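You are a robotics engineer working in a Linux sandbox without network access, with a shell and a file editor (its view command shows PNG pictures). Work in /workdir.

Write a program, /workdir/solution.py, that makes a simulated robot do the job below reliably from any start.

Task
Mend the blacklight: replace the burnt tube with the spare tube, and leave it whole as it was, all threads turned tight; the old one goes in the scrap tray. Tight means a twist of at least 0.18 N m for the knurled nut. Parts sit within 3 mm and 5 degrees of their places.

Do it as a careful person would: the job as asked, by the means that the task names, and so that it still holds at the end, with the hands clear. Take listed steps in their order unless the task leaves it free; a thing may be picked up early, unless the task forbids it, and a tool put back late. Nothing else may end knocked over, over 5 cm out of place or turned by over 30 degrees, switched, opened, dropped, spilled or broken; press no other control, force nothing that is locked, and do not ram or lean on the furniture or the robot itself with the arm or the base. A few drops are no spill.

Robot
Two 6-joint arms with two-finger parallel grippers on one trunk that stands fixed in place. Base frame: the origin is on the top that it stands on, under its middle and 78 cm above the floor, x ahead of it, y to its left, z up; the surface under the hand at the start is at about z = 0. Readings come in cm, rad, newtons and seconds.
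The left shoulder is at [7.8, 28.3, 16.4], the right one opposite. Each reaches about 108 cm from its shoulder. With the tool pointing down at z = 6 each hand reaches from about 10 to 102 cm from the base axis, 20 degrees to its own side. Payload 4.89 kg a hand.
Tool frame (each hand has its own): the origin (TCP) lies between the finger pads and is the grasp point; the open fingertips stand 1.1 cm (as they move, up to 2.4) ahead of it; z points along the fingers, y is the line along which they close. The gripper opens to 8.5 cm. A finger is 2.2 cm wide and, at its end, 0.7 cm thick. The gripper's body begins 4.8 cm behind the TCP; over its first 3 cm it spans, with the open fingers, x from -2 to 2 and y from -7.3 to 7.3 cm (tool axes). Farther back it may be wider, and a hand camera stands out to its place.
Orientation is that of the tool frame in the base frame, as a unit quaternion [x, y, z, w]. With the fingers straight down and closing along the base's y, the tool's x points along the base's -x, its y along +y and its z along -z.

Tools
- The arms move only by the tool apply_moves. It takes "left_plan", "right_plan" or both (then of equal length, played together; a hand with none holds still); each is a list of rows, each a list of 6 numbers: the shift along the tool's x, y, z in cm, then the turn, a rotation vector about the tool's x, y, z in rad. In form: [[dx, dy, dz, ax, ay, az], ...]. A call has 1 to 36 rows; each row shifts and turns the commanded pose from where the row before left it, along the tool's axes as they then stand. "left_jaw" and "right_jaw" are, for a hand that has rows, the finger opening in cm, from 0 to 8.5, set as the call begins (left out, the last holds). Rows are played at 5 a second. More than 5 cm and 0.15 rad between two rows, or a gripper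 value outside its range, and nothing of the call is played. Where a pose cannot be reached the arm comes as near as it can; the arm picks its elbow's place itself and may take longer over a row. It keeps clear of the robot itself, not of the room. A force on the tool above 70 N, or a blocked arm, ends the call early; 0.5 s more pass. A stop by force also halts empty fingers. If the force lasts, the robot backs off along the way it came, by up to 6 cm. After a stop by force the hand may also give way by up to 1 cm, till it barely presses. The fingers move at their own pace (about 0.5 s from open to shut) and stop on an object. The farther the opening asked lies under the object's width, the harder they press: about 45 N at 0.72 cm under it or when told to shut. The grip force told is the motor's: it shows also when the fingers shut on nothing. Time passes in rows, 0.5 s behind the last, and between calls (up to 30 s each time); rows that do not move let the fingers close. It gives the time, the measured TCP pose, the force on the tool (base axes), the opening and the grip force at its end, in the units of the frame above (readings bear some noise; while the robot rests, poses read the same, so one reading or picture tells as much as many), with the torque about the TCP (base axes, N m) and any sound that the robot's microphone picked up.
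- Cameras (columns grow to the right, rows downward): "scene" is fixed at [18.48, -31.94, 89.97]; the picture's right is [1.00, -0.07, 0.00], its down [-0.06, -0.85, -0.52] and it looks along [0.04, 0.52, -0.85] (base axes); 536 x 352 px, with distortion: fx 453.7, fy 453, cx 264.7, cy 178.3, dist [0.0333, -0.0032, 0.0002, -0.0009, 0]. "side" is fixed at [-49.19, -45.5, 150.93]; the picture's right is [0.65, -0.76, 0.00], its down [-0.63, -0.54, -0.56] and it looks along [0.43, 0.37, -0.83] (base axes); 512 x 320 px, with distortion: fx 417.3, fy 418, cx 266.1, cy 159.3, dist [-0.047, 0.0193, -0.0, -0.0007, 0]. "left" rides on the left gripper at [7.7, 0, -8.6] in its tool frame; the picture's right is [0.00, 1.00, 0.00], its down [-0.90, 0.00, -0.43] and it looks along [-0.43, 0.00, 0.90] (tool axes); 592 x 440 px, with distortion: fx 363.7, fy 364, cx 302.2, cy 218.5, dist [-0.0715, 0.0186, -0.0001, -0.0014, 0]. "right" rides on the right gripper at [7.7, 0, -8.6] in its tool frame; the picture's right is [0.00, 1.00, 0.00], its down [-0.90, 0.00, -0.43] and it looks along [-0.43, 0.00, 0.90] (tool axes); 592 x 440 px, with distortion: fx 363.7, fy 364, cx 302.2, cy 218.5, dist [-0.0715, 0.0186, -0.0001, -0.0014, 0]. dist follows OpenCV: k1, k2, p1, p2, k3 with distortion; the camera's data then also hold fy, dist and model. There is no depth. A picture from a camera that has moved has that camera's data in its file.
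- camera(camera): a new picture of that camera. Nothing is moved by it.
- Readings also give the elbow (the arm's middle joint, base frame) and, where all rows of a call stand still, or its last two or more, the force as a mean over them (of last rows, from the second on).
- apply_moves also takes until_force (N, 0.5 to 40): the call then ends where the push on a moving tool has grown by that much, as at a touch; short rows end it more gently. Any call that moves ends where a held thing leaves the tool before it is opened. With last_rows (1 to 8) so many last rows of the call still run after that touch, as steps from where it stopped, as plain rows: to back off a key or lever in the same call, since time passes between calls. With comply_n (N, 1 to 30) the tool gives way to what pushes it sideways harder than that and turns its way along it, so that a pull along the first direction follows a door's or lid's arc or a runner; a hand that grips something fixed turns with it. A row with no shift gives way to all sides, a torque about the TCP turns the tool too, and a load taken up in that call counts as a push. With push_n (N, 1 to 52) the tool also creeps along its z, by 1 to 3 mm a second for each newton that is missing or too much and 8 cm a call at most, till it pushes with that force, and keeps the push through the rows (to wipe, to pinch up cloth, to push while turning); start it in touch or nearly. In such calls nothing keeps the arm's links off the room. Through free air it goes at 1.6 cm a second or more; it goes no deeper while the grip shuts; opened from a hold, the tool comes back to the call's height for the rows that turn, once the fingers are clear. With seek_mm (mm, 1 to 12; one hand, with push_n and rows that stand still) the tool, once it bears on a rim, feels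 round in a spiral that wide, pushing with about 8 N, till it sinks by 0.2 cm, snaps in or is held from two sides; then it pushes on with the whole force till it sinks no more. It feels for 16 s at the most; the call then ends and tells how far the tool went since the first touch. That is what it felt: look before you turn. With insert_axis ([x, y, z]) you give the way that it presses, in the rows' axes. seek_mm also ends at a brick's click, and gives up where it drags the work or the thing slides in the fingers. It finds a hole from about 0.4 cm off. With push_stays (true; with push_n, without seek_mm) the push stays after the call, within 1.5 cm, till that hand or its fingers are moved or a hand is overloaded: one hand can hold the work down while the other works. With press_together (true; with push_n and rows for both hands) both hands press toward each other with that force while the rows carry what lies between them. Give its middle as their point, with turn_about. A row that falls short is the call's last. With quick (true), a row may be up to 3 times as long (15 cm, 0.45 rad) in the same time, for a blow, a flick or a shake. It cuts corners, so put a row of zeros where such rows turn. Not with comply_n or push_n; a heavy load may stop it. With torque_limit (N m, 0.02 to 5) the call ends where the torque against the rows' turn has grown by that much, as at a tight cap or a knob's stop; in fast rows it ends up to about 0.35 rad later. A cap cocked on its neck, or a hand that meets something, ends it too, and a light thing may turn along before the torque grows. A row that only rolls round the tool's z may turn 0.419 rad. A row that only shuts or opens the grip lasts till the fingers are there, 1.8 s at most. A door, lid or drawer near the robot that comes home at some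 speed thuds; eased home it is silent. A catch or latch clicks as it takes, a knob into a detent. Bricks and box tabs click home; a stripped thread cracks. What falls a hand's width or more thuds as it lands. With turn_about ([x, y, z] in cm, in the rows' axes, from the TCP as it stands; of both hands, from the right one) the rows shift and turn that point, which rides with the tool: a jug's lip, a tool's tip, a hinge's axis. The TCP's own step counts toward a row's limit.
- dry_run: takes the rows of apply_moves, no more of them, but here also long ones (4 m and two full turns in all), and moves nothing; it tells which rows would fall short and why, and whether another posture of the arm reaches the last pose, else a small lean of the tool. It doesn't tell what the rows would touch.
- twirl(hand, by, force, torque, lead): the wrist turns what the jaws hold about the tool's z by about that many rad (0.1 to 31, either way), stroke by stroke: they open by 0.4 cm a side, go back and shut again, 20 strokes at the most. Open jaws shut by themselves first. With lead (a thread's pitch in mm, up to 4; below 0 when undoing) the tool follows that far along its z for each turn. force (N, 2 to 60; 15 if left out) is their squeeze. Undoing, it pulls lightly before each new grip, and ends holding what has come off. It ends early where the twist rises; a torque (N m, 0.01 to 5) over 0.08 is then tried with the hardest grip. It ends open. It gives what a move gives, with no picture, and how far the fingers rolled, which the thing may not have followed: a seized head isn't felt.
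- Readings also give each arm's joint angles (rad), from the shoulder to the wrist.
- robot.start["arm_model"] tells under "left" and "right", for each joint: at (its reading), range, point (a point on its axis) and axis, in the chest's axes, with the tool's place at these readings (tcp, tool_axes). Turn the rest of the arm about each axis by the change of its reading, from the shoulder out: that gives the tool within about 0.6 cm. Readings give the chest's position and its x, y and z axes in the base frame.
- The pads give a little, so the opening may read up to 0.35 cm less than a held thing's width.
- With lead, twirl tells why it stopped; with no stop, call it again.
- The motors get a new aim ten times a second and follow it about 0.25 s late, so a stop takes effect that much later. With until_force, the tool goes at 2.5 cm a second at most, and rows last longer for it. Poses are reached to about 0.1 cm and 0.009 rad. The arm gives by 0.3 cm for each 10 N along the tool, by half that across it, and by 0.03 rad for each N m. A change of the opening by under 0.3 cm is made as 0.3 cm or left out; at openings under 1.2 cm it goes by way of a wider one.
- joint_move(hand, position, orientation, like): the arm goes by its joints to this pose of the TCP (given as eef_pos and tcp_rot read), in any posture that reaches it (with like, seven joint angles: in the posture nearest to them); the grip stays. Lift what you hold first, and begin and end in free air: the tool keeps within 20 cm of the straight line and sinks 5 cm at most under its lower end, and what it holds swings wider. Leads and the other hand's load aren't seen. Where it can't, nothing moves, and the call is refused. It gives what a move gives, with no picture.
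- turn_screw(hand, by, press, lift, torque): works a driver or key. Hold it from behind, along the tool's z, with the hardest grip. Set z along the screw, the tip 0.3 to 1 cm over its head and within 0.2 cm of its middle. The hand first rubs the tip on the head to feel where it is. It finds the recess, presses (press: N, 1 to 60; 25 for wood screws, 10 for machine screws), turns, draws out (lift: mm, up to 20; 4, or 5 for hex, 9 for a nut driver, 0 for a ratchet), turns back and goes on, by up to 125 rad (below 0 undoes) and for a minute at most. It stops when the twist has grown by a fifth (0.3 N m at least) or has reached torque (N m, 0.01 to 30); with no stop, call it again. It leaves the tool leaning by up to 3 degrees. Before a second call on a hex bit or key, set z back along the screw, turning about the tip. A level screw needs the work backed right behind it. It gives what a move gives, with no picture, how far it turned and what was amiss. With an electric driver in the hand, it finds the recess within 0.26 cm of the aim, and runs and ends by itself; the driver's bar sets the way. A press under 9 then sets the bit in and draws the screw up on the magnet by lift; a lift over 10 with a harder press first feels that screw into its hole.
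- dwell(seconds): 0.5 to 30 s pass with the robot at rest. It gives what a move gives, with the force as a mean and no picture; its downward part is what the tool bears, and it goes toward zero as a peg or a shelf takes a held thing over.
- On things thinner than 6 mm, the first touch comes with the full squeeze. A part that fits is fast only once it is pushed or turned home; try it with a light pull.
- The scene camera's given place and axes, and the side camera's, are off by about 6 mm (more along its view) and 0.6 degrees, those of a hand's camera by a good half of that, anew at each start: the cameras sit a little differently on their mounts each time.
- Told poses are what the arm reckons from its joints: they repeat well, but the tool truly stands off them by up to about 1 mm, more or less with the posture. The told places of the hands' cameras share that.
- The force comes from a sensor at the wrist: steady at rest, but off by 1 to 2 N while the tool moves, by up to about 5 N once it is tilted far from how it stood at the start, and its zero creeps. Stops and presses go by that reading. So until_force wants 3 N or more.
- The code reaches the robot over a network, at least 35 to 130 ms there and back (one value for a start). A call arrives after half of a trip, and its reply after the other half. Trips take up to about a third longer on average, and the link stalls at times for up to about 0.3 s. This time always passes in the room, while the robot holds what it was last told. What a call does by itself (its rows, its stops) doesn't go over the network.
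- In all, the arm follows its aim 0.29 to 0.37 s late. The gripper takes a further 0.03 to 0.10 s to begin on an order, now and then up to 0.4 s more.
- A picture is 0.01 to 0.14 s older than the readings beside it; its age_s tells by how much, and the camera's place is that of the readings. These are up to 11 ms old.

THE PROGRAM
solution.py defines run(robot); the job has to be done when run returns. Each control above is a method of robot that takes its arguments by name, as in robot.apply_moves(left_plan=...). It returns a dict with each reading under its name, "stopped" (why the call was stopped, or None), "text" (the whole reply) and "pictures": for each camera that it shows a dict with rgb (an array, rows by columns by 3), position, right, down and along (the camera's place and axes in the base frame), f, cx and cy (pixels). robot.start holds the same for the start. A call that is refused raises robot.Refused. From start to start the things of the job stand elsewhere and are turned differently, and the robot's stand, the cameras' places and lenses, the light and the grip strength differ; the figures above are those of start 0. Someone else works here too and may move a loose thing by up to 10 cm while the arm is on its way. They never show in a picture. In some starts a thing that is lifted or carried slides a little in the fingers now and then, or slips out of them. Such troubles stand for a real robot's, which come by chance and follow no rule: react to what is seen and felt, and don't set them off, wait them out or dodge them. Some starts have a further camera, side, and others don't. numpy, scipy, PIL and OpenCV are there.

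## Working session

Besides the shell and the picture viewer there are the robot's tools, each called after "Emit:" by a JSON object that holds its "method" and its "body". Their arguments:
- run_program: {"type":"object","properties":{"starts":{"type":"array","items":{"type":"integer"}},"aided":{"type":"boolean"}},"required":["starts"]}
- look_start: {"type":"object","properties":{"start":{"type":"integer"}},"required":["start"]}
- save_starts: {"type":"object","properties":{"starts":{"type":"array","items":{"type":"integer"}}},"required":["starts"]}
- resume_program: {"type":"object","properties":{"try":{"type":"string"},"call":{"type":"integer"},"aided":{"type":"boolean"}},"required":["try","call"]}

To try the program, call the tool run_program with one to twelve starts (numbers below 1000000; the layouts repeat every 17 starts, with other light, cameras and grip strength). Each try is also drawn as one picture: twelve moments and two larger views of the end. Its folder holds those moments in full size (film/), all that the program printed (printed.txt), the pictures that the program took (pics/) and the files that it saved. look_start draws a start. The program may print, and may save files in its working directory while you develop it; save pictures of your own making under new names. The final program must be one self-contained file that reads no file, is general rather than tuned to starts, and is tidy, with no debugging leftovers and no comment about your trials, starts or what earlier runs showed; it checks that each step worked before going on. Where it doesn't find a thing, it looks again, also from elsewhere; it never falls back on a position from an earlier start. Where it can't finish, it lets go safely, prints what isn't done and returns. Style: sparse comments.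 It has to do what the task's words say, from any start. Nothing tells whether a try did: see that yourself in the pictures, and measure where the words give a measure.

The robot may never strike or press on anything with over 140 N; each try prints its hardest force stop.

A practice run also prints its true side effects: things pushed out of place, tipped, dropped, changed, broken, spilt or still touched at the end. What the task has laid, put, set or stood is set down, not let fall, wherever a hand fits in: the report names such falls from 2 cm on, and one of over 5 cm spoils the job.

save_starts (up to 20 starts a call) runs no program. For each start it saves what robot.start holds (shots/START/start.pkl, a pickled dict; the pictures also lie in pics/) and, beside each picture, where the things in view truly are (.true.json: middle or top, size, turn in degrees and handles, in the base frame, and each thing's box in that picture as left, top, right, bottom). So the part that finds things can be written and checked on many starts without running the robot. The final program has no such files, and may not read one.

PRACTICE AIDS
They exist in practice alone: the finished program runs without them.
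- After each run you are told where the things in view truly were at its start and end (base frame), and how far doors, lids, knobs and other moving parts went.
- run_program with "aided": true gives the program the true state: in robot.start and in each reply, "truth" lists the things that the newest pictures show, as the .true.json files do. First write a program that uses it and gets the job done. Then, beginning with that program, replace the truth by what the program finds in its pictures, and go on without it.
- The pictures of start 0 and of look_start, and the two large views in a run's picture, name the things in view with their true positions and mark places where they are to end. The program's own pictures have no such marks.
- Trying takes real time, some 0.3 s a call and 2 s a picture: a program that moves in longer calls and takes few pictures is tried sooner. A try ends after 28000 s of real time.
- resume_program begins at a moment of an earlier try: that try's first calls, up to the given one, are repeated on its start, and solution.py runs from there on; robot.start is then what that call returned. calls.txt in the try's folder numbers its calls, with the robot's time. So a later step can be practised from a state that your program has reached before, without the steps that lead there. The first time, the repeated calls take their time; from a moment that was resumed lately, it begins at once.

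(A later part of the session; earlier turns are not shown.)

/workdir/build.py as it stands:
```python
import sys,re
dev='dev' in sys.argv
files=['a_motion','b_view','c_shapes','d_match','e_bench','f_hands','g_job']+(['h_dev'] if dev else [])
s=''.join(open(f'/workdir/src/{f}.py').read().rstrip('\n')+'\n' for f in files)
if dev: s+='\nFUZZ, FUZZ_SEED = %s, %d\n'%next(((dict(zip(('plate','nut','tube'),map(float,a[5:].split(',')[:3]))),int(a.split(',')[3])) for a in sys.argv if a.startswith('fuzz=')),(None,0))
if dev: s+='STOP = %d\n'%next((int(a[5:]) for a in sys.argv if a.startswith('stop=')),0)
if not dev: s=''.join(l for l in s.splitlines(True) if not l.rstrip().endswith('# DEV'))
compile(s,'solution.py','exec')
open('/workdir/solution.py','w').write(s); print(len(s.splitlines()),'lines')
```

```bash
cd /workdir && cat src/g_job.py src/h_dev.py
```

```text
# ---------------------------------------------------------------- the job

THREAD_LEAD, NUT_FREE, NUT_HELD, NUT_FIRM = 0.1 / (2 * PI), 3.5, NUT.width - SQUEEZE, 1.8
TIGHT = (0.32, 0.3, 0.27, 0.25, 0.23)  # N m, asked of each new grip; the fingers slip at about this


class Job(Worker):
    def __init__(self, robot):
        super().__init__(robot)
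        bench = self.bench
        self.nut_grips = {}
        self.steps = [("look the work over", self.survey)]
        self.steps += [("take a nut off", self.nut_off, nut) for nut in bench.nuts]
        self.steps += [(f"take the {plate.name} off", self.plate_off, plate) for plate in bench.plates[::-1]]
        self.steps += [("put the burnt tube in the scrap tray", self.scrap), ("fit the spare tube", self.tube_in)]
        self.steps += [(f"put the {plate.name} back", self.plate_on, plate) for plate in bench.plates]
        self.steps += [("screw a nut on tight", self.nut_on, nut) for nut in bench.nuts[::-1]]
        self.steps += [("check the result", self.inspect)]

    def run(self):
        """Does each step till it has worked."""
        while self.steps:
            _, step, *parts = self.steps[0]
            log("STEP", None, None, None, self.steps[0][0])  # DEV
            for _ in range(10):
                try:
                    if step(*parts):
                        break
                except Again:
                    continue
            else:
                raise Trouble("it did not work after several tries")
            self.steps.pop(0)

    def give_up(self):
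        """Sets down what is held and takes the hand away."""
        hand = self.hand
        try:
            if hand.load:
                hand.touch(at_height(hand.aim, 1.5))
                self.let_go(hand.releases()[-1])
        except Again:
            pass
        hand.grip(min(OPEN, hand.opening + 0.8))
        hand.go(at_height(hand.aim, max(30, hand.aim[2, 3])))

    def on_lamp(self, x, y):
        return carry(self.bench.lamp.pose, [x, y, 0])

    def nut_place(self, nut):
        return self.on_lamp(14.5 * np.sign(self.bench.seats[nut][0, 3]), 7.5)

    def survey(self):
        bench, hand = self.bench, self.right
        if bench.lamp.pose is None:
            self.left.park()
            hand.come_to(down(25, 0, 42, 0))
        self.find(bench.lamp)
        shape, views = bench.lamp_as_built(True), []
        for x, y, z, yaw in ((0, 0, 24, 0.5), (0, 0, 14, 0.5), (4, 0, 22, 0), (0, 1, 14, -0.5), (0, 4, 24, -0.5),
                             (-4, 0, 22, 1.03)):
            if self.travel(bench.lamp.pose @ down(x, y, z, yaw * PI), OPEN):
                views.append(hand.look())
        if len(views) < 4:
            return False
        mount, pose, worst = calibrate(views, shape, bench.lamp.pose, hand.mount)
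        log("calibrated", None, None, None, worst, mount[:3, 3], rotvec(mount[:3, :3]))  # DEV
        if worst < 0.5:
            return False
        hand.mount = mount
        bench.place_lamp(pose)
        view = self.look_over()
        for part in (bench.tray, bench.spare):
            if not bench.search(view, part):
                self.find(part)
        return True

    def holding(self, part):
        if self.hand.load is not part:
            self.take(part)
        if part.shape in (TIPPED_NUT, UPTURNED_NUT):
            self.turn_up(part)
            raise Again

    def turn_up(self, nut):
        """Sets the nut down nearly a quarter turn nearer to upright; it topples the rest of the way."""
        level = (down(0, 0, 0, 0) @ self.hand.hold)[:3, :3]
        pitch = np.clip(np.arctan2(level[0, 2], level[2, 2]) + PI / 2 - 0.27, 0, 0.85)
        log("TURN UP", None, nut, None, NUTS.index(nut.shape), pitch)  # DEV
        turns = [(flat(0, 0, 0.6, yaw) @ frame(axes=turn([0, -pitch, 0]) @ level), 0.0) for yaw in np.arange(8) * PI / 4]
        end = -np.sign(self.bench.lamp.pose[1, 3] - 2)
        self.lay_aside(self.on_lamp(-17 * end, 5), [0], self.is_handy, turns)

    def holding_well(self, part):
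        """Takes the part; True if it then sits in the right hand as it must for fitting."""
        self.holding(part)
        if self.hand is self.right and is_plain(part.shape, self.hand.hold):
            return True
        self.lay_handy()
        return False

    def is_handy(self, spot):
        """Whether the right hand could grip the load plainly if it lay there."""
        part = self.hand.load
        depth = fingertip(part.shape.width) + 0.25 - part.shape.height / 2
        tools = [spot @ twin @ down(best_along(part.shape), 0, depth, 0) for twin, lean in twins(part.shape) if not lean]
        return (all(norm(spot[:2, 3] - hand.base[:2]) > 21 for hand in (self.right, self.left))
                and all(apart(spot, pose) > 1.2 for pose in part.awkward)
                and any(self.reaches(self.right, tool) and self.has_room(part, tool, openings(part.shape)[-1] + 0.3)
                        for tool in tools))

    def lay_handy(self):
        """Sets the load down beside the lamp; a plate goes on the pile of the others."""
        bench, part = self.bench, self.hand.load
        log("LAY HANDY", None, part)  # DEV
        near, yaws = self.on_lamp(0, 9.6), yaw_of(bench.lamp.pose) + np.array([0, 2, 1, 3]) * PI / 4
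        if part not in bench.plates:
            return self.lay_aside((near + part.pose[:3, 3]) / 2, yaws, self.is_handy)
        piles = [below.pose @ frame(UP * (below.shape.top + part.shape.top))
                 for below in bench.tops_of_piles(part) if tilt_of(below.pose) < 0.02]
        return self.lay_aside(near, yaws, self.is_handy, piles=piles)

    def rolled(self, spot, roll):
        """The right hand's pose over a spot with its wrist rolled so far."""
        hand = self.right
        return hand.around_base(*hand.polar(down(*spot, 0))[:3], roll)

    def roll_to(self, roll, jaw, threaded=True, **options):
        hand = self.right
        angle = roll - hand.polar(hand.aim)[3]
        return hand.stroke(angle, angle * THREAD_LEAD * threaded, jaw, **options)

    def pull_test(self):
        """True if the nut in the fingers is fast on its stud; if it is not, it ends a little above it."""
        hand = self.right
        start = hand.aim
        fast = hand.touch(shifted(start, UP * 0.7), 3, 0.2)
        if fast:
            hand.go(start, settle=0)
        return fast

    def nut_off(self, nut):
        bench, hand = self.bench, self.right
        if nut in bench.mounted:
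            self.look_over()
            depth = fingertip(NUT.width) - 0.55
            if not self.travel(self.rolled(nut.pose[:3, 3] + UP * 7, ROLL_MAX), NUT_FREE):
                raise Trouble("a nut is out of reach")
            if not bench.track(hand.look(), nut):
                return False
            tool = self.rolled(nut.pose[:3, 3] + UP * depth, ROLL_MAX)
            hand.go(at_height(tool, hand.aim[2, 3]), shifted(tool, UP * 2.5))
            if hand.touch(tool, 5, 0.5) and apart(hand.aim, tool) > 0.3:
                return False
            for stroke in range(16):
                self.roll_to(-ROLL_MAX, NUT_HELD if stroke else NUT_FIRM)
                if not hand.pressing:
                    bench.mounted.remove(nut)
                    nut.lost = True
                    return False
                if stroke >= 3 and not self.pull_test():
                    break
                self.roll_to(ROLL_MAX, NUT_FREE, False)
            else:
                raise Trouble("a nut does not come off")
            bench.mounted.remove(nut)
            self.nut_grips[nut] = tool[:3, 3]
            hand.load, hand.hold = nut, inverse(down(0, 0, depth, 0))
            self.lift()
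        self.holding(nut)

        def off_the_way(spot):
            return abs(carry(inverse(bench.lamp.pose), spot[:3, 3])[0]) > PLATE_END + 3.2

        return self.lay_aside(self.nut_place(nut), [0], off_the_way)

    def plate_off(self, plate):
        bench = self.bench
        if plate in bench.mounted:
            view = self.look_over()
            for below in bench.tops_of_piles(plate):
                if not bench.track(view, below):
                    self.find(below)
        self.holding(plate)
        return self.lay_handy()

    def scrap(self):
        bench, tube, tray = self.bench, self.bench.burnt, self.bench.tray
        if not self.hand.load:
            self.find(tray)
        self.holding(tube)
        for x, y in ((0, 0), (-1.2, 1.2), (1.2, 1.2), (-1.2, -1.2), (1.2, -1.2)):
            laid = self.lay(tray, frame([x, y, TRAY_FLOOR - TRAY.top + 0.8]))
            if laid is not None:
                return not self.hand.load and self.is_scrapped()
        raise Trouble("the scrap tray is out of reach")

    def is_scrapped(self):
        bench, tube = self.bench, self.bench.burnt
        if not bench.track(self.find(bench.tray), tube):
            self.find(tube)
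        ends = carry(inverse(bench.tray.pose) @ tube.pose, [[-6.8, 0, 0], [6.8, 0, 0]])
        return bool(np.all(abs(ends[:, :2]) < TRAY.size[:2] / 2) and np.all(ends[:, 2] < 0.7))

    def offer(self, part, seat, gap, turns=None):
        """Takes the part and lines it up over its seat on the lamp; gives the opening for letting go."""
        bench = self.bench
        if bench.lamp.lost:
            self.find(bench.lamp)
        if not self.holding_well(part):
            return None
        plan = self.plan_placing(bench.lamp.pose @ seat, turns and turns())
        if plan:
            twin, _, opening, ways = plan
            if self.hand.go(*ways) and self.line_up(bench.lamp, seat @ twin, gap, 0.06):
                return opening
            if bench.lamp.lost:
                return None
        self.hand.go(self.hand.raised(self.hand.aim, 9.7))
        self.lay_handy()
        return None

    def is_seated(self, part, view):
        """Whether the picture shows the part at its seat on the lamp."""
        bench = self.bench
        if not bench.track(view, bench.lamp):
            return False
        seat = bench.seat(part)
        spread = [0.15, 0.15, 0.3, 0, 0, 0] if part.shape is NUT else [0.2, 0.2, 0.3, 0.01, 0.02, 0.02]
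        match = locate(view, part.shape, seat, spread)
        log("seated?", match, part, inverse(seat) @ match.pose)  # DEV
        ends = corners(box(part.shape.size[0] / 2, 0, 0))
        return match.good and bool(np.all(abs(carry(match.pose, ends) - carry(seat, ends)) < [0.35, 0.35, 0.4]))

    def confirm(self, part):
        """After letting go: looks whether the part sits at its place, if need be from another side."""
        bench, hand = self.bench, self.right
        part.pose = bench.seat(part)
        bench.mounted.add(part)
        for yaw in (None, 0.5 * PI, -0.5 * PI):
            if yaw is not None and not self.travel(bench.lamp.pose @ down(0, 0, 20, yaw), OPEN):
                continue
            if self.is_seated(part, hand.look()):
                return True
        bench.mounted.remove(part)
        part.lost = True
        return False

    def tube_in(self):
        bench, hand, tube = self.bench, self.right, self.bench.spare
        opening = self.offer(tube, bench.seats[tube], 2.3, lambda: [t for t in twins(SPARE) if not t[1]])
        if not opening:
            return False
        rest = hand.force[2]
        hand.touch(shifted(hand.aim, UP * (TUBE_Z - 0.3 - tube.pose[2, 3])))
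        while not hand.heard("snap") and hand.force[2] - rest < 28 and tube.pose[2, 3] > TUBE_Z - 1.6:
            hand.go(shifted(hand.aim, -UP * 0.12), settle=2)
        log("snapped", None, tube, None, hand.heard("snap"), tube.pose[2, 3])  # DEV
        if not hand.heard("snap") and len(tube.mistaken) < 3:
            tube.mistaken.append(tube.pose)
            hand.go(hand.raised(hand.aim, 8.7), step=1.5)
            return False
        self.let_go(opening)
        return self.confirm(tube)

    def plate_on(self, plate):
        bench, hand = self.bench, self.right
        seat = bench.seats[plate]
        aside = np.append(RANDOM.normal(size=2) * 0.06, 0) * bool(plate.mistaken)
        opening = self.offer(plate, shifted(seat, aside), STUD_TOP + 0.7 + plate.shape.top - seat[2, 3])
        if not opening:
            return False
        for z, force in ((STUD_TOP + plate.shape.top - 0.8, 4), (seat[2, 3] - 0.4, 6)):
            hand.touch(shifted(hand.aim, UP * (z - plate.pose[2, 3])), force, 0.3)
            seen = hand.measure_hold(hand.look())
            if not seen or tilt_of(plate.pose) > 0.035 or plate.pose[2, 3] > max(z, seat[2, 3]) + 0.4:
                log("CAUGHT", None, plate)  # DEV
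                plate.mistaken.append(plate.pose)
                hand.go(hand.raised(hand.aim, 8.7), step=1.5)
                return False
        self.let_go(opening)
        return self.confirm(plate)

    def nut_on(self, nut):
        bench, hand = self.bench, self.right
        aside = np.append(RANDOM.normal(size=2) * 0.07, 0) * bool(nut.mistaken)
        entry = at_height(shifted(bench.seats[nut], aside), STUD_TOP + NUT.top)

        def wound_back():
            tool = self.rolled(carry(bench.lamp.pose, entry[:3, 3]) + UP * 2, -ROLL_MAX)
            return [(flat(0, 0, 0, yaw_of(tool) - yaw_of(bench.lamp.pose)), 0.0)]

        if not self.offer(nut, entry, 0.7, wound_back):
            return False
        hand.touch(shifted(hand.aim, -UP * 1.5), 3, 0.3)
        hand.go(shifted(hand.aim, -UP * 0.06))
        self.roll_to(ROLL_MAX, None, torque_limit=0.15)
        if not self.pull_test():
            log("NOT ENGAGED", None, nut)  # DEV
            nut.mistaken.append(nut.pose)
            return False
        hand.load = None
        bench.mounted.add(nut)
        # Gripping the nut draws the lamp along, so it is gripped just where it was undone.
        offset = self.nut_grips.get(nut, hand.aim[:3, 3]) + UP * 0.5 - hand.aim[:3, 3]
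        if norm(offset[:2]) < 0.4:
            hand.grip(NUT_FREE)
            hand.go(shifted(hand.aim, offset * [1, 1, nut in self.nut_grips]), settle=0)
        for _ in range(12):
            self.roll_to(-ROLL_MAX, NUT_FREE, False)
            if not self.roll_to(ROLL_MAX, NUT_HELD, torque_limit=0.12):
                break
        tight = self.tighten()
        hand.grip(NUT_FREE)
        hand.go(shifted(hand.aim, UP * 6), step=2.5)
        if not (tight and self.confirm(nut)):
            raise Trouble("a nut does not go down tight")
        return True

    def tighten(self):
        hand = self.right
        for wanted in TIGHT:
            self.roll_to(min(hand.polar(hand.aim)[3] - 0.1, 0.8), NUT_FREE, False)
            rest = hand.reading("torque")[2]
            hand.grip(NUT_FIRM)
            for _ in range(24):
                hand.play([hand.aim @ frame(axes=turn(UP * 0.05))] * 2)
                log("twist", None, None, None, hand.reading("torque")[2] - rest)  # DEV
                if hand.reading("torque")[2] - rest > wanted:
                    return True
        return False

    def inspect(self):
        """A last look at the lamp and the tray, which also takes the hand clear."""
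        self.find(self.bench.lamp)
        if self.is_scrapped():
            return True
        self.scrap()
        return False


def run(robot):
    job = Job(robot)
    log_start(robot, job)  # DEV
    try:
        job.run()
    except (Trouble, robot.Refused) as trouble:
        log("TROUBLE", None, None, None, trouble)  # DEV
        job.give_up()
        print(f"Stopped, because {trouble}. Not done: " + "; ".join(step[0] for step in job.steps) + ".")
    else:
        print("The blacklight is mended and the burnt tube lies in the scrap tray.")


import pickle as _pickle, time as _time
_D = dict(truth=[], t=0, meta=[], n=0, f=None)
np.set_printoptions(precision=2, suppress=True, linewidth=200)


def _out(text):
    if _D["f"] is None:
        _D["f"] = open("log.txt", "w")
    _D["f"].write(f"{_D['t']:6.1f} {text}\n"); _D["f"].flush()


def log(tag, match=None, part=None, rel=None, *rest):
    text = tag
    if part is not None:
        text += " " + part.name
    if match is not None:
        p = match.pose
        text += "" if match.shape not in NUTS else "/" + "UTI"[NUTS.index(match.shape)]
        text += f" #{_D['n']} {'ok' if match.good else 'BAD'} e{match.edges:.2f} c{match.colour:.2f} s{match.shown:.2f} at {p[:3,3]} y{np.degrees(yaw_of(p)):.1f} t{np.degrees(tilt_of(p)):.1f}"
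        name = {"blacklight": "blacklight housing"}.get(part.name, part.name)
        c = [t for t in _D["truth"] if t["name"] == name and "centre" in t]
        if c:
            t = min(c, key=lambda t: norm(np.subtract(t["centre"], p[:3, 3])))
            e = p[:3, 3] - t["centre"]
            if name == "blacklight housing": e[2] = 0
            text += f" ERR {e} {np.degrees(wrap(2 * (yaw_of(p) - np.radians(t['yaw']))) / 2) * (part.shape not in NUTS):.1f} tt{t['tilt']}"
    if rel is not None:
        text += f" rel {rel[:3,3]}"
    for r in rest:
        text += " " + (f"{r:.3f}" if isinstance(r, float) else str(r))
    _out(text)


def log_move(hand, done):
    r = hand.reply
    _D["t"] = r["t"]
    extra = " | ".join(l for l in r["text"].split("\n") if not l.startswith(("left", "right_", "chest", "head", "t:", "right joints", "truth")))
    _out(f"   mv {hand.name[0]} {hand.pose[:3,3]} y{np.degrees(yaw_of(hand.pose)):.0f} e{hand.pose[:3,3]-hand.aim[:3,3]} F{hand.force} T{np.array(hand.reading('torque'))} o{hand.opening} g{hand.reading('finger_force')} {'' if done else 'STOP'} {extra[:90]}")


def log_dry(hand, ways, n, text):
    if "fall short" in text:
        _out(f"   dry {hand.name[0]} {ways[-1][:3,3]} z{ways[-1][:3,2]} y{np.degrees(yaw_of(ways[-1])):.0f} n{n} {text[:260]!r}")


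def log_start(robot, job):
    def look(self):
        r = self.robot.camera(camera=self.name)
        pic = r["pictures"][self.name]
        _D["truth"], _D["n"], _D["t"] = r.get("truth", []), _D["n"] + 1, r.get("t", _D["t"])
        _D["meta"].append(dict(tag=job.steps[0][0], hand=self.name, tool=self.pose, opening=self.opening, truth=_D["truth"], mount=self.mount,
                               pic={k: v for k, v in pic.items() if k != "rgb"}, t=_D["t"]))
        _pickle.dump(_D["meta"], open("meta.pkl", "wb"))
        view = View(pic, self.mount)
        view.hide(self.pose, fingers(self.opening))
        return view
    Hand.look = look
    if STOP:
        del job.steps[STOP:]
    if FUZZ and FUZZ_SEED >= 2000:
        _drops(robot, job)
    elif FUZZ:
        _fuzz(robot, job)


def _drops(robot, job):
    rng = np.random.default_rng(int(abs(robot.start["pictures"]["scene"]["position"][0]) * 1e4) + FUZZ_SEED)

    def drop(plate, state):
        hand = job.right
        if state:
            return job.plate_off(plate)
        if not job.holding_well(plate):
            return False
        want = 2.89 + plate.shape.width / 2 + rng.uniform(-0.3, 0.03) if rng.random() < 0.65 else rng.uniform(0, 7)
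        goal = job.bench.lamp.pose @ frame([rng.uniform(-0.4, 0.4), want, 9.15])
        plan = job.plan_placing(goal)
        hand.go(*plan[3], goal @ plan[0] @ inverse(hand.hold))
        log("FUZZ DROP", None, plate, None, want)
        state.append(1)
        held = hand.opening
        Arm.play(hand, [hand.aim], held + 1.0)
        hand.play([shifted(hand.aim, ray(0) * rng.uniform(0.5, 3))], held - SQUEEZE)

    steps = []
    for step in job.steps:
        steps.append(step)
        if step[1] == job.plate_off:
            steps += [("drop test", drop, step[2], []) for _ in range(int(FUZZ["plate"]))]
    job.steps[:] = steps


def _fuzz(robot, job):
    rng = np.random.default_rng(int(abs(robot.start["pictures"]["scene"]["position"][0]) * 1e4) + FUZZ_SEED)
    plain, done = Hand.play, set()

    def play(self, poses, jaw=None, **options):
        part = self.load
        key = (part, len(job.steps))
        if part and norm((poses[-1][:2, 3] - self.aim[:2, 3])) > 4 and key not in done:
            done.add(key)
            if rng.random() < FUZZ["plate" if part.shape in PLATES else "nut" if part.shape in NUTS else "tube"]:
                P = [self.aim] + poses
                d = np.cumsum([0] + [norm(b[:2, 3] - a[:2, 3]) for a, b in zip(P, P[1:])])
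                s = rng.uniform(0.02, 0.98) * d[-1]
                if FUZZ_SEED >= 1000 and part.shape in PLATES:
                    want = 2.89 + part.shape.width / 2 + rng.uniform(-0.7, 0.1)
                    ys = np.array([(inverse(job.bench.lamp.pose) @ p @ self.hold)[1, 3] for p in P]) - want
                    cross = np.flatnonzero(ys[:-1] * ys[1:] < 0)
                    if len(cross):
                        c = cross[0]
                        s = d[c] + (d[c + 1] - d[c]) * ys[c] / (ys[c] - ys[c + 1])
                k = int(np.searchsorted(d, s))
                t = (s - d[k - 1]) / (d[k] - d[k - 1])
                mid = moved(P[k - 1], t * np.array(row_between(P[k - 1], P[k])))
                Arm.play(self, P[1:k] + [mid])
                log("FUZZ DROP", None, part, None, (mid @ self.hold)[:3, 3], s, d[-1])
                held = self.opening
                Arm.play(self, [mid], held + 1.0)
                ahead = shifted(mid, (poses[-1][:3, 3] - mid[:3, 3]) * [1, 1, 0] * min(1, rng.uniform(1, 4) / (d[-1] - s + 0.01)))
                return plain(self, [ahead], held - SQUEEZE)
        return plain(self, poses, jaw, **options)
    Hand.play = play
```

```bash
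cd /workdir && python3 build.py dev && cat t37.py | head -40 && time python3 t37.py 2>&1 | tail -40
```

```text
2088 lines
# spare grasps in all layouts with the new tool and wrist model
from t30 import *
import json
Arm.can_go.__globals__["log_dry"]=lambda *a:None
for k in range(17):
    n={}
    for f in glob.glob(f'shots/{k}/pics/*.true.json'):
        x=json.load(open(f)); x=x if isinstance(x,list) else x.get('things',x.get('truth',x))
        for t in x: n[t['name']]=t
    P=lambda t: flat(*t['centre'],np.radians(t['yaw']))
    w=Worker(FakeRobot()); b=w.bench; w.use=lambda h: setattr(w,'hand',h); w.right.aim=down(25,0,42,0); w.left.aim=down(28,22,40,0)
    b.place_lamp(at_height(P(n['tube guard']),0)); b.spare.pose,b.spare.lost=P(n['spare tube']),False
    if 'leaflet' in n: b.leaflet.pose,b.leaflet.lost=at_height(P(n['leaflet']),0),False
    out=[]
    for p in (*b.nuts,*b.plates[::-1],b.burnt):
        if p not in b.nuts:
            g,_=w.plan_grasp(p,[]); out.append(f'{g.cost:.1f}/{g.opening:.1f}' if g else 'NONE')
        b.mounted.discard(p); p.lost=True
        if p in b.plates: p.lost=False; p.pose=b.lamp.pose@frame([0,9.6,{BEZEL:.4,PANE:1.25,GUARD:2.1}[p.shape]])
    g,_=w.plan_grasp(b.spare,[]); out.append(f'| spare {w.hand.name} {g.cost:.1f}' if g else 'NONE')
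    for p in b.plates:
        g,_=w.plan_grasp(p,[]); out.append(f'{g.cost:.1f}/{g.opening:.1f}' if g else 'NONE'); b.mounted.add(p); b.place_lamp(b.lamp.pose)
    print(k,*out)
0 0.0/5.4 0.0/6.0 0.0/6.6 0.4/1.9 | spare left 0.6 0.0/6.6 0.0/6.0 0.0/5.4
1 0.0/5.4 0.0/6.0 0.0/6.6 0.4/1.9 | spare right 0.1 0.0/6.6 0.0/6.0 0.0/5.4
2 0.0/5.4 0.0/6.0 0.0/6.6 0.4/1.9 | spare right 0.1 0.0/6.6 0.0/6.0 0.0/5.4
3 0.0/5.4 0.0/6.0 0.0/6.6 0.4/1.9 | spare right 0.2 0.0/6.6 0.0/6.0 0.0/5.4
4 0.0/5.4 0.0/6.0 0.0/6.6 0.4/1.9 | spare right 0.1 0.0/6.6 0.2/5.5 0.5/4.9
5 0.0/5.4 0.0/6.0 0.0/6.6 0.4/1.9 | spare right 0.1 0.0/6.6 0.0/6.0 0.2/4.9
6 0.0/5.4 0.0/6.0 0.0/6.6 0.4/1.9 | spare right 0.5 0.0/6.6 0.0/6.0 0.0/5.4
7 0.0/5.4 0.0/6.0 0.0/6.6 0.4/1.9 | spare right 0.1 0.0/6.6 0.0/6.0 0.0/5.4
8 0.0/5.4 0.0/6.0 0.0/6.6 0.4/1.9 | spare right 0.0 0.0/6.6 0.0/6.0 0.0/5.4
9 0.0/5.4 0.0/6.0 0.0/6.6 0.4/1.9 | spare right 0.2 0.0/6.6 0.0/6.0 0.0/5.4
10 0.0/5.4 0.0/6.0 0.0/6.6 0.4/1.9 | spare right 0.0 0.0/6.6 0.0/6.0 0.0/5.4
11 0.0/5.4 0.0/6.0 0.0/6.6 0.4/1.9 | spare right 0.1 0.0/6.6 0.0/6.0 0.0/5.4
12 0.0/5.4 0.0/6.0 0.0/6.6 0.4/1.9 | spare right 0.1 0.0/6.6 0.0/6.0 0.0/5.4
13 0.0/5.4 0.0/6.0 0.0/6.6 0.4/1.9 | spare right 0.1 0.0/6.6 0.0/6.0 0.0/5.4
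14 0.0/5.4 0.0/6.0 0.0/6.6 0.4/1.9 | spare right 0.2 0.0/6.6 0.0/6.0 0.0/5.4
15 0.0/5.4 0.0/6.0 0.0/6.6 0.4/1.9 | spare right 0.1 0.0/6.6 0.0/6.0 0.0/5.4
16 0.0/5.4 0.0/6.0 0.0/6.6 0.4/1.9 | spare right 0.2 0.0/6.6 0.0/6.0 0.0/5.4
real	0m10.222s
user	0m10.002s
sys	0m0.148s
```

```bash
cd /workdir && time python3 t41.py 2>&1 | tail -40
```

```text
0 [18. 20.] P3.4r P3.5r P4.2r H P3.8r P4.4r P4.2r H NONE P3.7r P4.2r H
1 [13.  5.] P3.4r P3.5r P4.2r H P3.8r P4.4r P4.2r H NONE P3.7r P4.2r H
2 [18.  5.] P3.4r P3.5r P4.2r H P3.8r P4.4r P4.2r H NONE P3.7r P4.2r H
3 [18.  0.] P3.4r P3.5r P4.2r H P3.8r P4.4r P4.2r H NONE P3.7r P4.2r H
4 [18.  0.] P3.4r P3.5r P4.2r H P3.8r P4.4r P4.2r H NONE P3.7r P4.2r H
5 [13.  5.] P3.4r P3.5r P4.2r H P3.8r P4.4r P4.2r H NONE P3.7r P4.2r H
6 [13. 15.] P3.4r P3.5r P3.5r H P3.8r P4.4r P3.8r H NONE P3.7r P3.5r H
7 [13.  0.] P3.4r P3.5r P4.2r H P3.8r P4.4r P4.2r H NONE P3.7r P4.2r H
8 [18. 15.] P3.4r P3.5r P4.2r H P3.8r P4.4r P4.2r H NONE P3.7r P4.2r H
9 [13.  5.] P3.4r P3.5r P4.2r H P3.8r P4.4r P4.2r H NONE P3.7r P4.2r H
10 [13. 15.] P3.5r P3.5r P4.2r H P3.8r P4.4r P4.2r H NONE P3.7r P4.2r H
11 [18.  0.] P3.4r P3.5r P4.2r H P3.8r P4.4r P4.2r H NONE P3.7r P4.2r H
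12 [18.  0.] P3.4r P3.5r P4.2r H P3.8r P4.4r P4.2r H NONE P3.7r P4.2r H
13 [ 18. -10.] P3.4r P3.5r P4.2r H P3.8r P4.4r P4.2r H NONE P3.7r P4.2r H
14 [18. 10.] P3.4r P3.5r P4.2r H P3.8r P4.4r P4.2r H NONE P3.7r P4.2r H
15 [ 18. -10.] P3.4r P3.5r P4.2r H P3.8r P4.4r P4.2r H NONE P3.7r P4.2r H
16 [13.  0.] P3.4r P3.5r P4.2r H P3.8r P4.4r P4.2r H NONE P3.7r P4.2r H
real	0m8.303s
user	0m8.209s
sys	0m0.145s
```

```bash
cd /workdir && cp -r src src_025 && python3 build.py dev fuzz=3,0,0,2002 stop=6 && tail -3 solution.py
```

```text
2088 lines

FUZZ, FUZZ_SEED = {'plate': 3.0, 'nut': 0.0, 'tube': 0.0}, 2002
STOP = 6
```

Emit:
{"method": "run_program", "body": {"starts": [22,26,27,21,19,30], "aided": true}}

```text
start 22: the program ran to its end; ended at 616 s after 374 calls; force stops 0; side effects: none; picture: runs/026_start22/film.png
truly, at the start (base frame, cm): tube guard middle [13.0, 5.0, 5.0], turned -90.0 degrees; filter pane middle [13.0, 5.0, 5.8], turned -90.0 degrees; lamp bezel middle [13.0, 5.0, 6.7], turned -90.0 degrees; spare tube middle [8.1, 26.4, 0.8], turned 12.0 degrees; knurled nut middle [13.0, 14.0, 7.9], turned -90.0 degrees; knurled nut middle [13.0, -4.0, 7.9], turned -90.0 degrees; scrap top [20.0, -24.0, 0.4], turned -90.0 degrees
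truly, at the end (base frame, cm): 
Stopped, because there is no room to set the tube guard down. Not done: take the tube guard off; drop test; drop test; drop test.

start 26: the program ran to its end; ended at 790 s after 475 calls; force stops 0; side effects: none; picture: runs/026_start26/film.png
truly, at the start (base frame, cm): tube guard middle [13.0, 5.0, 5.0], turned -90.0 degrees; filter pane middle [13.0, 5.0, 5.8], turned -90.0 degrees; lamp bezel middle [13.0, 5.0, 6.7], turned -90.0 degrees; spare tube middle [9.3, 29.6, 0.8], turned -13.0 degrees; knurled nut middle [13.0, 14.0, 7.9], turned -90.0 degrees; knurled nut middle [13.0, -4.0, 7.9], turned -90.0 degrees; scrap top [20.0, -24.0, 0.4], turned -90.0 degrees; leaflet middle [37.4, 7.4, 13.3], turned -93.0 degrees; tube cradle middle [21.0, 33.0, 1.1], turned -90.0 degrees
truly, at the end (base frame, cm): tube guard middle [7.4, -17.9, 0.4], turned 90.0 degrees; filter pane middle [24.2, 4.8, 1.3], turned -90.0 degrees; lamp bezel middle [23.9, 4.8, 0.4], turned -91.0 degrees; spare tube middle [9.3, 29.6, 0.8], turned -13.0 degrees; knurled nut middle [21.0, 19.2, 0.8], turned -45.0 degrees; knurled nut middle [21.0, -9.2, 0.8], turned -43.0 degrees; burnt tube middle [12.9, 5.0, 3.2], turned -90.0 degrees; scrap top [20.0, -24.0, 0.4], turned -90.0 degrees; blacklight housing middle [12.9, 5.0, 3.9], turned -90.0 degrees; scrap tray middle [20.0, -24.0, 1.3], turned -90.0 degrees; leaflet middle [37.4, 7.4, 13.3], turned -93.0 degrees
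The blacklight is mended and the burnt tube lies in the scrap tray.

start 27: the program ran to its end; ended at 743 s after 444 calls; force stops 0; side effects: none; picture: runs/026_start27/film.png
truly, at the start (base frame, cm): tube guard middle [13.0, 15.0, 5.0], turned -90.0 degrees; filter pane middle [13.0, 15.0, 5.8], turned -90.0 degrees; lamp bezel middle [13.0, 15.0, 6.7], turned -90.0 degrees; spare tube middle [3.2, 21.4, 0.8], turned 90.0 degrees; knurled nut middle [13.0, 24.0, 7.9], turned -90.0 degrees; knurled nut middle [13.0, 6.0, 7.9], turned -90.0 degrees; scrap top [20.0, -14.0, 0.4], turned -90.0 degrees; leaflet middle [36.6, 21.8, 13.3], turned -91.0 degrees; tube cradle middle [21.0, 43.0, 1.1], turned -90.0 degrees
truly, at the end (base frame, cm): tube guard middle [9.7, -8.0, 1.3], turned -90.0 degrees; filter pane middle [9.8, -8.0, 0.5], turned -90.0 degrees; lamp bezel middle [23.5, 15.2, 0.4], turned -90.0 degrees; spare tube middle [3.2, 21.4, 0.8], turned 90.0 degrees; knurled nut middle [21.0, 29.7, 0.8], turned 99.0 degrees; knurled nut middle [21.0, 1.6, 0.8], turned -44.0 degrees; burnt tube middle [13.0, 15.0, 3.2], turned -90.0 degrees; scrap top [20.0, -14.0, 0.4], turned -90.0 degrees; scrap tray middle [20.0, -14.0, 1.3], turned -90.0 degrees; blacklight housing middle [13.0, 15.0, 3.9], turned -90.0 degrees
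The blacklight is mended and the burnt tube lies in the scrap tray.

start 21: the program ran to its end; ended at 690 s after 435 calls; force stops 0; side effects: none; picture: runs/026_start21/film.png
truly, at the start (base frame, cm): tube guard middle [18.0, 0.0, 5.0], turned -90.0 degrees; filter pane middle [18.0, 0.0, 5.8], turned -90.0 degrees; lamp bezel middle [18.0, 0.0, 6.7], turned -90.0 degrees; spare tube middle [13.2, 21.4, 0.8], turned -125.0 degrees; knurled nut middle [18.0, 9.0, 7.9], turned -90.0 degrees; knurled nut middle [18.0, -9.0, 7.9], turned -90.0 degrees; scrap top [25.0, -29.0, 0.4], turned -90.0 degrees; leaflet middle [42.1, 9.7, 13.3], turned -94.0 degrees; scrap tray middle [25.0, -29.0, 1.3], turned -90.0 degrees; tube cradle middle [26.0, 28.0, 1.1], turned -90.0 degrees
truly, at the end (base frame, cm): 
The blacklight is mended and the burnt tube lies in the scrap tray.

start 19: the program ran to its end; ended at 761 s after 466 calls; force stops 0; side effects: none; picture: runs/026_start19/film.png
truly, at the start (base frame, cm): tube guard middle [18.0, 5.0, 5.0], turned -90.0 degrees; filter pane middle [18.0, 5.0, 5.8], turned -90.0 degrees; lamp bezel middle [18.0, 5.0, 6.7], turned -90.0 degrees; spare tube middle [16.4, 29.8, 0.8], turned 141.0 degrees; knurled nut middle [18.0, 14.0, 7.9], turned -90.0 degrees; knurled nut middle [18.0, -4.0, 7.9], turned -90.0 degrees; scrap top [25.0, -24.0, 0.4], turned -90.0 degrees; leaflet middle [44.1, 11.7, 13.3], turned -90.0 degrees
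truly, at the end (base frame, cm): tube guard middle [28.2, 5.0, 2.1], turned -90.0 degrees; filter pane middle [28.7, 4.9, 1.3], turned -91.0 degrees; lamp bezel middle [28.2, 4.8, 0.4], turned -90.0 degrees; spare tube middle [16.4, 29.8, 0.8], turned 141.0 degrees; knurled nut middle [25.9, 19.9, 0.8], turned -43.0 degrees; knurled nut middle [23.9, -10.5, 0.8], turned -35.0 degrees; burnt tube middle [18.0, 5.0, 3.2], turned -90.0 degrees; scrap top [25.0, -24.0, 0.4], turned -90.0 degrees; blacklight housing middle [18.0, 5.0, 3.9], turned -90.0 degrees; scrap tray middle [25.0, -24.0, 1.3], turned -90.0 degrees; leaflet middle [44.1, 11.7, 13.3], turned -90.0 degrees; tube cradle middle [24.9, 37.2, 1.1], turned -97.0 degrees
The blacklight is mended and the burnt tube lies in the scrap tray.

start 30: the program ran to its end; ended at 677 s after 435 calls; force stops 0; side effects: none; picture: runs/026_start30/film.png
truly, at the start (base frame, cm): tube guard middle [18.0, -10.0, 5.0], turned -90.0 degrees; filter pane middle [18.0, -10.0, 5.8], turned -90.0 degrees; lamp bezel middle [18.0, -10.0, 6.7], turned -90.0 degrees; spare tube middle [22.5, 19.1, 1.1], turned 7.0 degrees; knurled nut middle [18.0, -1.0, 7.9], turned -90.0 degrees; knurled nut middle [18.0, -19.0, 7.9], turned -90.0 degrees; scrap top [25.0, -39.0, 0.4], turned -90.0 degrees; leaflet middle [42.6, -13.2, 13.3], turned -87.0 degrees; blacklight housing middle [18.0, -10.0, 3.9], turned -90.0 degrees
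truly, at the end (base frame, cm): tube guard middle [28.1, -10.2, 2.1], turned -90.0 degrees; filter pane middle [28.2, -10.2, 1.3], turned -90.0 degrees; lamp bezel middle [28.0, -10.2, 0.4], turned -90.0 degrees; spare tube middle [22.5, 19.1, 1.1], turned 7.0 degrees; knurled nut middle [25.8, 4.9, 0.8], turned -35.0 degrees; knurled nut middle [26.3, -23.5, 0.8], turned -14.0 degrees; burnt tube middle [18.0, -10.3, 3.2], turned -90.0 degrees; scrap top [25.0, -39.0, 0.4], turned -90.0 degrees; leaflet middle [42.6, -13.2, 13.3], turned -87.0 degrees; blacklight housing middle [18.0, -10.3, 3.9], turned -90.0 degrees; scrap tray middle [25.0, -39.0, 1.3], turned -90.0 degrees; tube cradle middle [14.4, 20.5, 1.1], turned -84.0 degrees
The blacklight is mended and the burnt tube lies in the scrap tray.
```

```bash
cd /workdir && cat nl.sh; ./nl.sh 026 22 | cut -c1-190 | tail -70
```

```text
#!/bin/bash
# nl.sh RUN START [pattern]: compact non-move log
grep -v " mv \| twist\| dry " runs/$1_start$2/log.txt | grep -E "${3:-.}" | sed 's/knurled //; s/  */ /g' | awk '/search failed/{n++; next} {if(n) print "   (search failed x" n ")"; n=0; print substr($0,1,135)}'
 400.1 track filter pane #50 ok e0.81 c0.98 s1.00 at [22.48 4.76 1.25] y-90.8 t0.0
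 406.9 hold filter pane #51 ok e0.84 c0.97 s0.56 at [22.49 4.75 4.28] y-90.9 t0.3 ERR [-0.01 0.05 -0.12] 0.1 tt0 rel [-2.98 -0.03 2.06]
 409.3 FUZZ DROP filter pane 2.009
 412.1 SLIP
 414.6 search filter pane #52 ok e0.82 c0.95 s1.00 at [18.82 5.11 0.98] y90.0 t3.4
 414.6 refresh nut/U #52 ok e0.78 c0.97 s1.00 at [21.01 -8.34 0.8 ] y-90.0 t0.0
 414.6 refresh nut/U #52 ok e0.85 c0.97 s1.00 at [21.03 19.22 0.8 ] y-90.0 t0.0
 414.6 refresh lamp bezel #52 ok e0.88 c0.99 s1.00 at [24.11 4.83 0.4 ] y-89.5 t0.0
 414.6 grasp filter pane right 3.942 3.700 [-0.13 -8.7 2.8 ]
 427.5 track filter pane #53 ok e0.86 c0.98 s0.73 at [18.83 5.2 0.89] y-90.1 t5.2
 434.4 hold filter pane #54 ok e0.77 c0.97 s0.43 at [19.03 5.18 9.18] y-90.5 t8.3 rel [-0.03 -8.72 3.55]
 434.4 LAY HANDY filter pane
 437.6 hold filter pane #55 ok e0.69 c0.85 s0.46 at [ 9.07 -17.89 10.58] y-89.4 t50.3 rel [-0.37 -8.83 3.63]
 442.0 SLIP
 445.6 search filter pane #56 ok e0.76 c0.98 s1.00 at [ 9.09 -18.24 0.45] y-93.6 t0.0
 445.6 track scrap tray #56 ok e0.81 c0.99 s0.72 at [ 19.97 -23.99 1.3 ] y-90.1 t0.0
 445.6 refresh nut/U #56 ok e0.82 c0.97 s1.00 at [21.04 -8.32 0.8 ] y-90.0 t0.0
 445.6 grasp filter pane right 1.808 6.000 [-3. -0. 1.92]
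 453.5 track filter pane #57 ok e0.86 c0.91 s1.00 at [ 9.08 -18.24 0.45] y-93.7 t0.0
 460.4 hold filter pane #58 ok e0.80 c0.72 s0.57 at [ 9.09 -18.22 4.44] y86.1 t0.5 rel [-2.98 -0. 1.94]
 460.4 LAY HANDY filter pane
 462.6 hold filter pane #59 ok e0.80 c0.90 s0.57 at [ 9.77 -18.01 4.49] y89.9 t0.6 rel [-3. -0.02 1.91]
 469.2 track filter pane #60 BAD e0.90 c0.73 s1.00 at [ 9.81 -17.97 0.45] y89.8 t0.0
 469.2 STEP drop test
 469.2 grasp filter pane right 0.314 6.000 [-3. -0. 1.92]
 471.2 track filter pane #61 ok e0.87 c0.80 s1.00 at [ 9.81 -17.99 0.45] y89.8 t0.0
 478.0 hold filter pane #62 ok e0.78 c0.88 s0.58 at [ 9.82 -17.99 4.45] y89.8 t0.5 rel [-2.98 0.01 1.92]
 482.1 FUZZ DROP filter pane 5.140
 484.8 SLIP
 487.4 search filter pane #63 ok e0.79 c0.94 s1.00 at [19.05 4.76 1.02] y-89.4 t17.6
 487.4 refresh nut/U #63 ok e0.72 c0.97 s1.00 at [20.97 -8.32 0.8 ] y-90.0 t0.0
 487.4 refresh nut/U #63 ok e0.88 c0.97 s1.00 at [21.04 19.27 0.8 ] y-90.0 t0.0
 487.4 refresh lamp bezel #63 ok e0.87 c0.99 s0.98 at [24.1 4.88 0.4 ] y-89.6 t0.0
 487.4 grasp filter pane right 3.753 3.700 [-0.13 -8.7 2.8 ]
 499.5 track filter pane #64 ok e0.83 c0.98 s0.94 at [19.12 4.75 1.01] y-89.5 t14.5
 506.7 hold filter pane #65 ok e0.76 c0.97 s0.41 at [19.07 4.71 9.47] y-89.7 t16.8 rel [-0.19 -8.68 3.09]
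 506.7 LAY HANDY filter pane
 510.7 hold filter pane #66 ok e0.63 c0.96 s0.43 at [ 9.12 -17.85 10.58] y-88.5 t50.2 rel [-0.52 -8.83 3.22]
 517.6 track filter pane #67 ok e0.89 c0.88 s0.52 at [ 9.53 -18.12 0.45] y-93.5 t0.0
 517.6 STEP drop test
 517.6 grasp filter pane right 2.706 6.000 [-2.87 -0. 1.36]
 523.4 track filter pane #68 ok e0.90 c0.88 s0.83 at [ 9.47 -18.15 0.45] y-94.0 t0.0
 530.3 hold filter pane #69 ok e0.85 c0.87 s0.52 at [ 9.51 -18.19 4.44] y-94.0 t1.0 rel [-2.85 -0.03 1.4 ]
 530.3 LAY HANDY filter pane
 532.0 hold filter pane #70 ok e0.85 c0.88 s0.52 at [ 8.22 -18.02 4.41] y-90.4 t0.1 rel [-2.84 -0.04 1.43]
 538.7 track filter pane #71 ok e0.84 c0.91 s1.00 at [ 8.22 -17.94 0.45] y-90.4 t0.0
 538.7 grasp filter pane right 1.813 6.000 [-3. -0. 1.92]
 545.3 track filter pane #72 ok e0.87 c0.89 s1.00 at [ 8.19 -17.87 0.45] y-90.4 t0.0
 552.1 hold filter pane #73 ok e0.78 c0.96 s0.58 at [ 8.15 -17.87 4.36] y89.6 t0.5 rel [-2.98 -0.02 2.02]
 556.2 FUZZ DROP filter pane 5.322
 558.9 SLIP
 561.5 search filter pane #74 ok e0.87 c0.94 s1.00 at [18.61 3.62 1.13] y-90.2 t18.6
 561.5 refresh nut/U #74 ok e0.70 c0.97 s1.00 at [20.97 -8.32 0.8 ] y-90.0 t0.0
 561.5 refresh nut/U #74 ok e0.89 c0.97 s1.00 at [21.02 19.25 0.8 ] y-90.0 t0.0
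 561.5 refresh lamp bezel #74 ok e0.88 c0.99 s1.00 at [24.09 4.86 0.4 ] y-89.6 t0.0
 561.5 grasp filter pane right 3.748 3.700 [-0.13 8.7 2.8 ]
 574.4 track filter pane #75 BAD e0.82 c0.70 s0.92 at [18.68 3.65 1.16] y-90.0 t18.3
 581.5 hold filter pane #76 ok e0.82 c0.90 s0.43 at [18.66 3.68 9.9 ] y-89.8 t17.4 rel [-0.15 8.66 2.82]
 581.5 LAY HANDY filter pane
 584.3 hold filter pane #77 ok e0.73 c0.97 s0.42 at [ 8.24 -18. 9.05] y-90.3 t1.2 rel [-0.16 8.66 2.96]
 591.5 track filter pane #78 ok e0.90 c0.86 s0.99 at [ 8.23 -18.01 0.45] y-89.9 t0.0
 591.5 STEP take the tube guard off
 594.9 leaflet leaflet #79 ok e0.68 c0.75 s1.00 at [36.73 10.2 0. ] y-92.7 t0.0
 594.9 track lamp bezel #79 ok e0.85 c0.99 s1.00 at [24.09 4.86 0.4 ] y-89.7 t0.0
 594.9 track filter pane #79 ok e0.74 c0.98 s1.00 at [ 8.15 -17.98 0.45] y-89.9 t0.0
 594.9 grasp tube guard right 0.000 6.600 [-3. -0. 1.85]
 598.6 lamp blacklight #80 ok e0.96 c0.80 s1.00 at [12.98 5. 0. ] y-90.2 t0.0
 606.3 hold tube guard #81 ok e0.68 c0.98 s0.57 at [13.02 5.01 9.04] y-90.2 t0.1 rel [-3. -0.02 1.89]
 606.3 LAY HANDY tube guard
 606.3 TROUBLE there is no room to set the tube guard down
```

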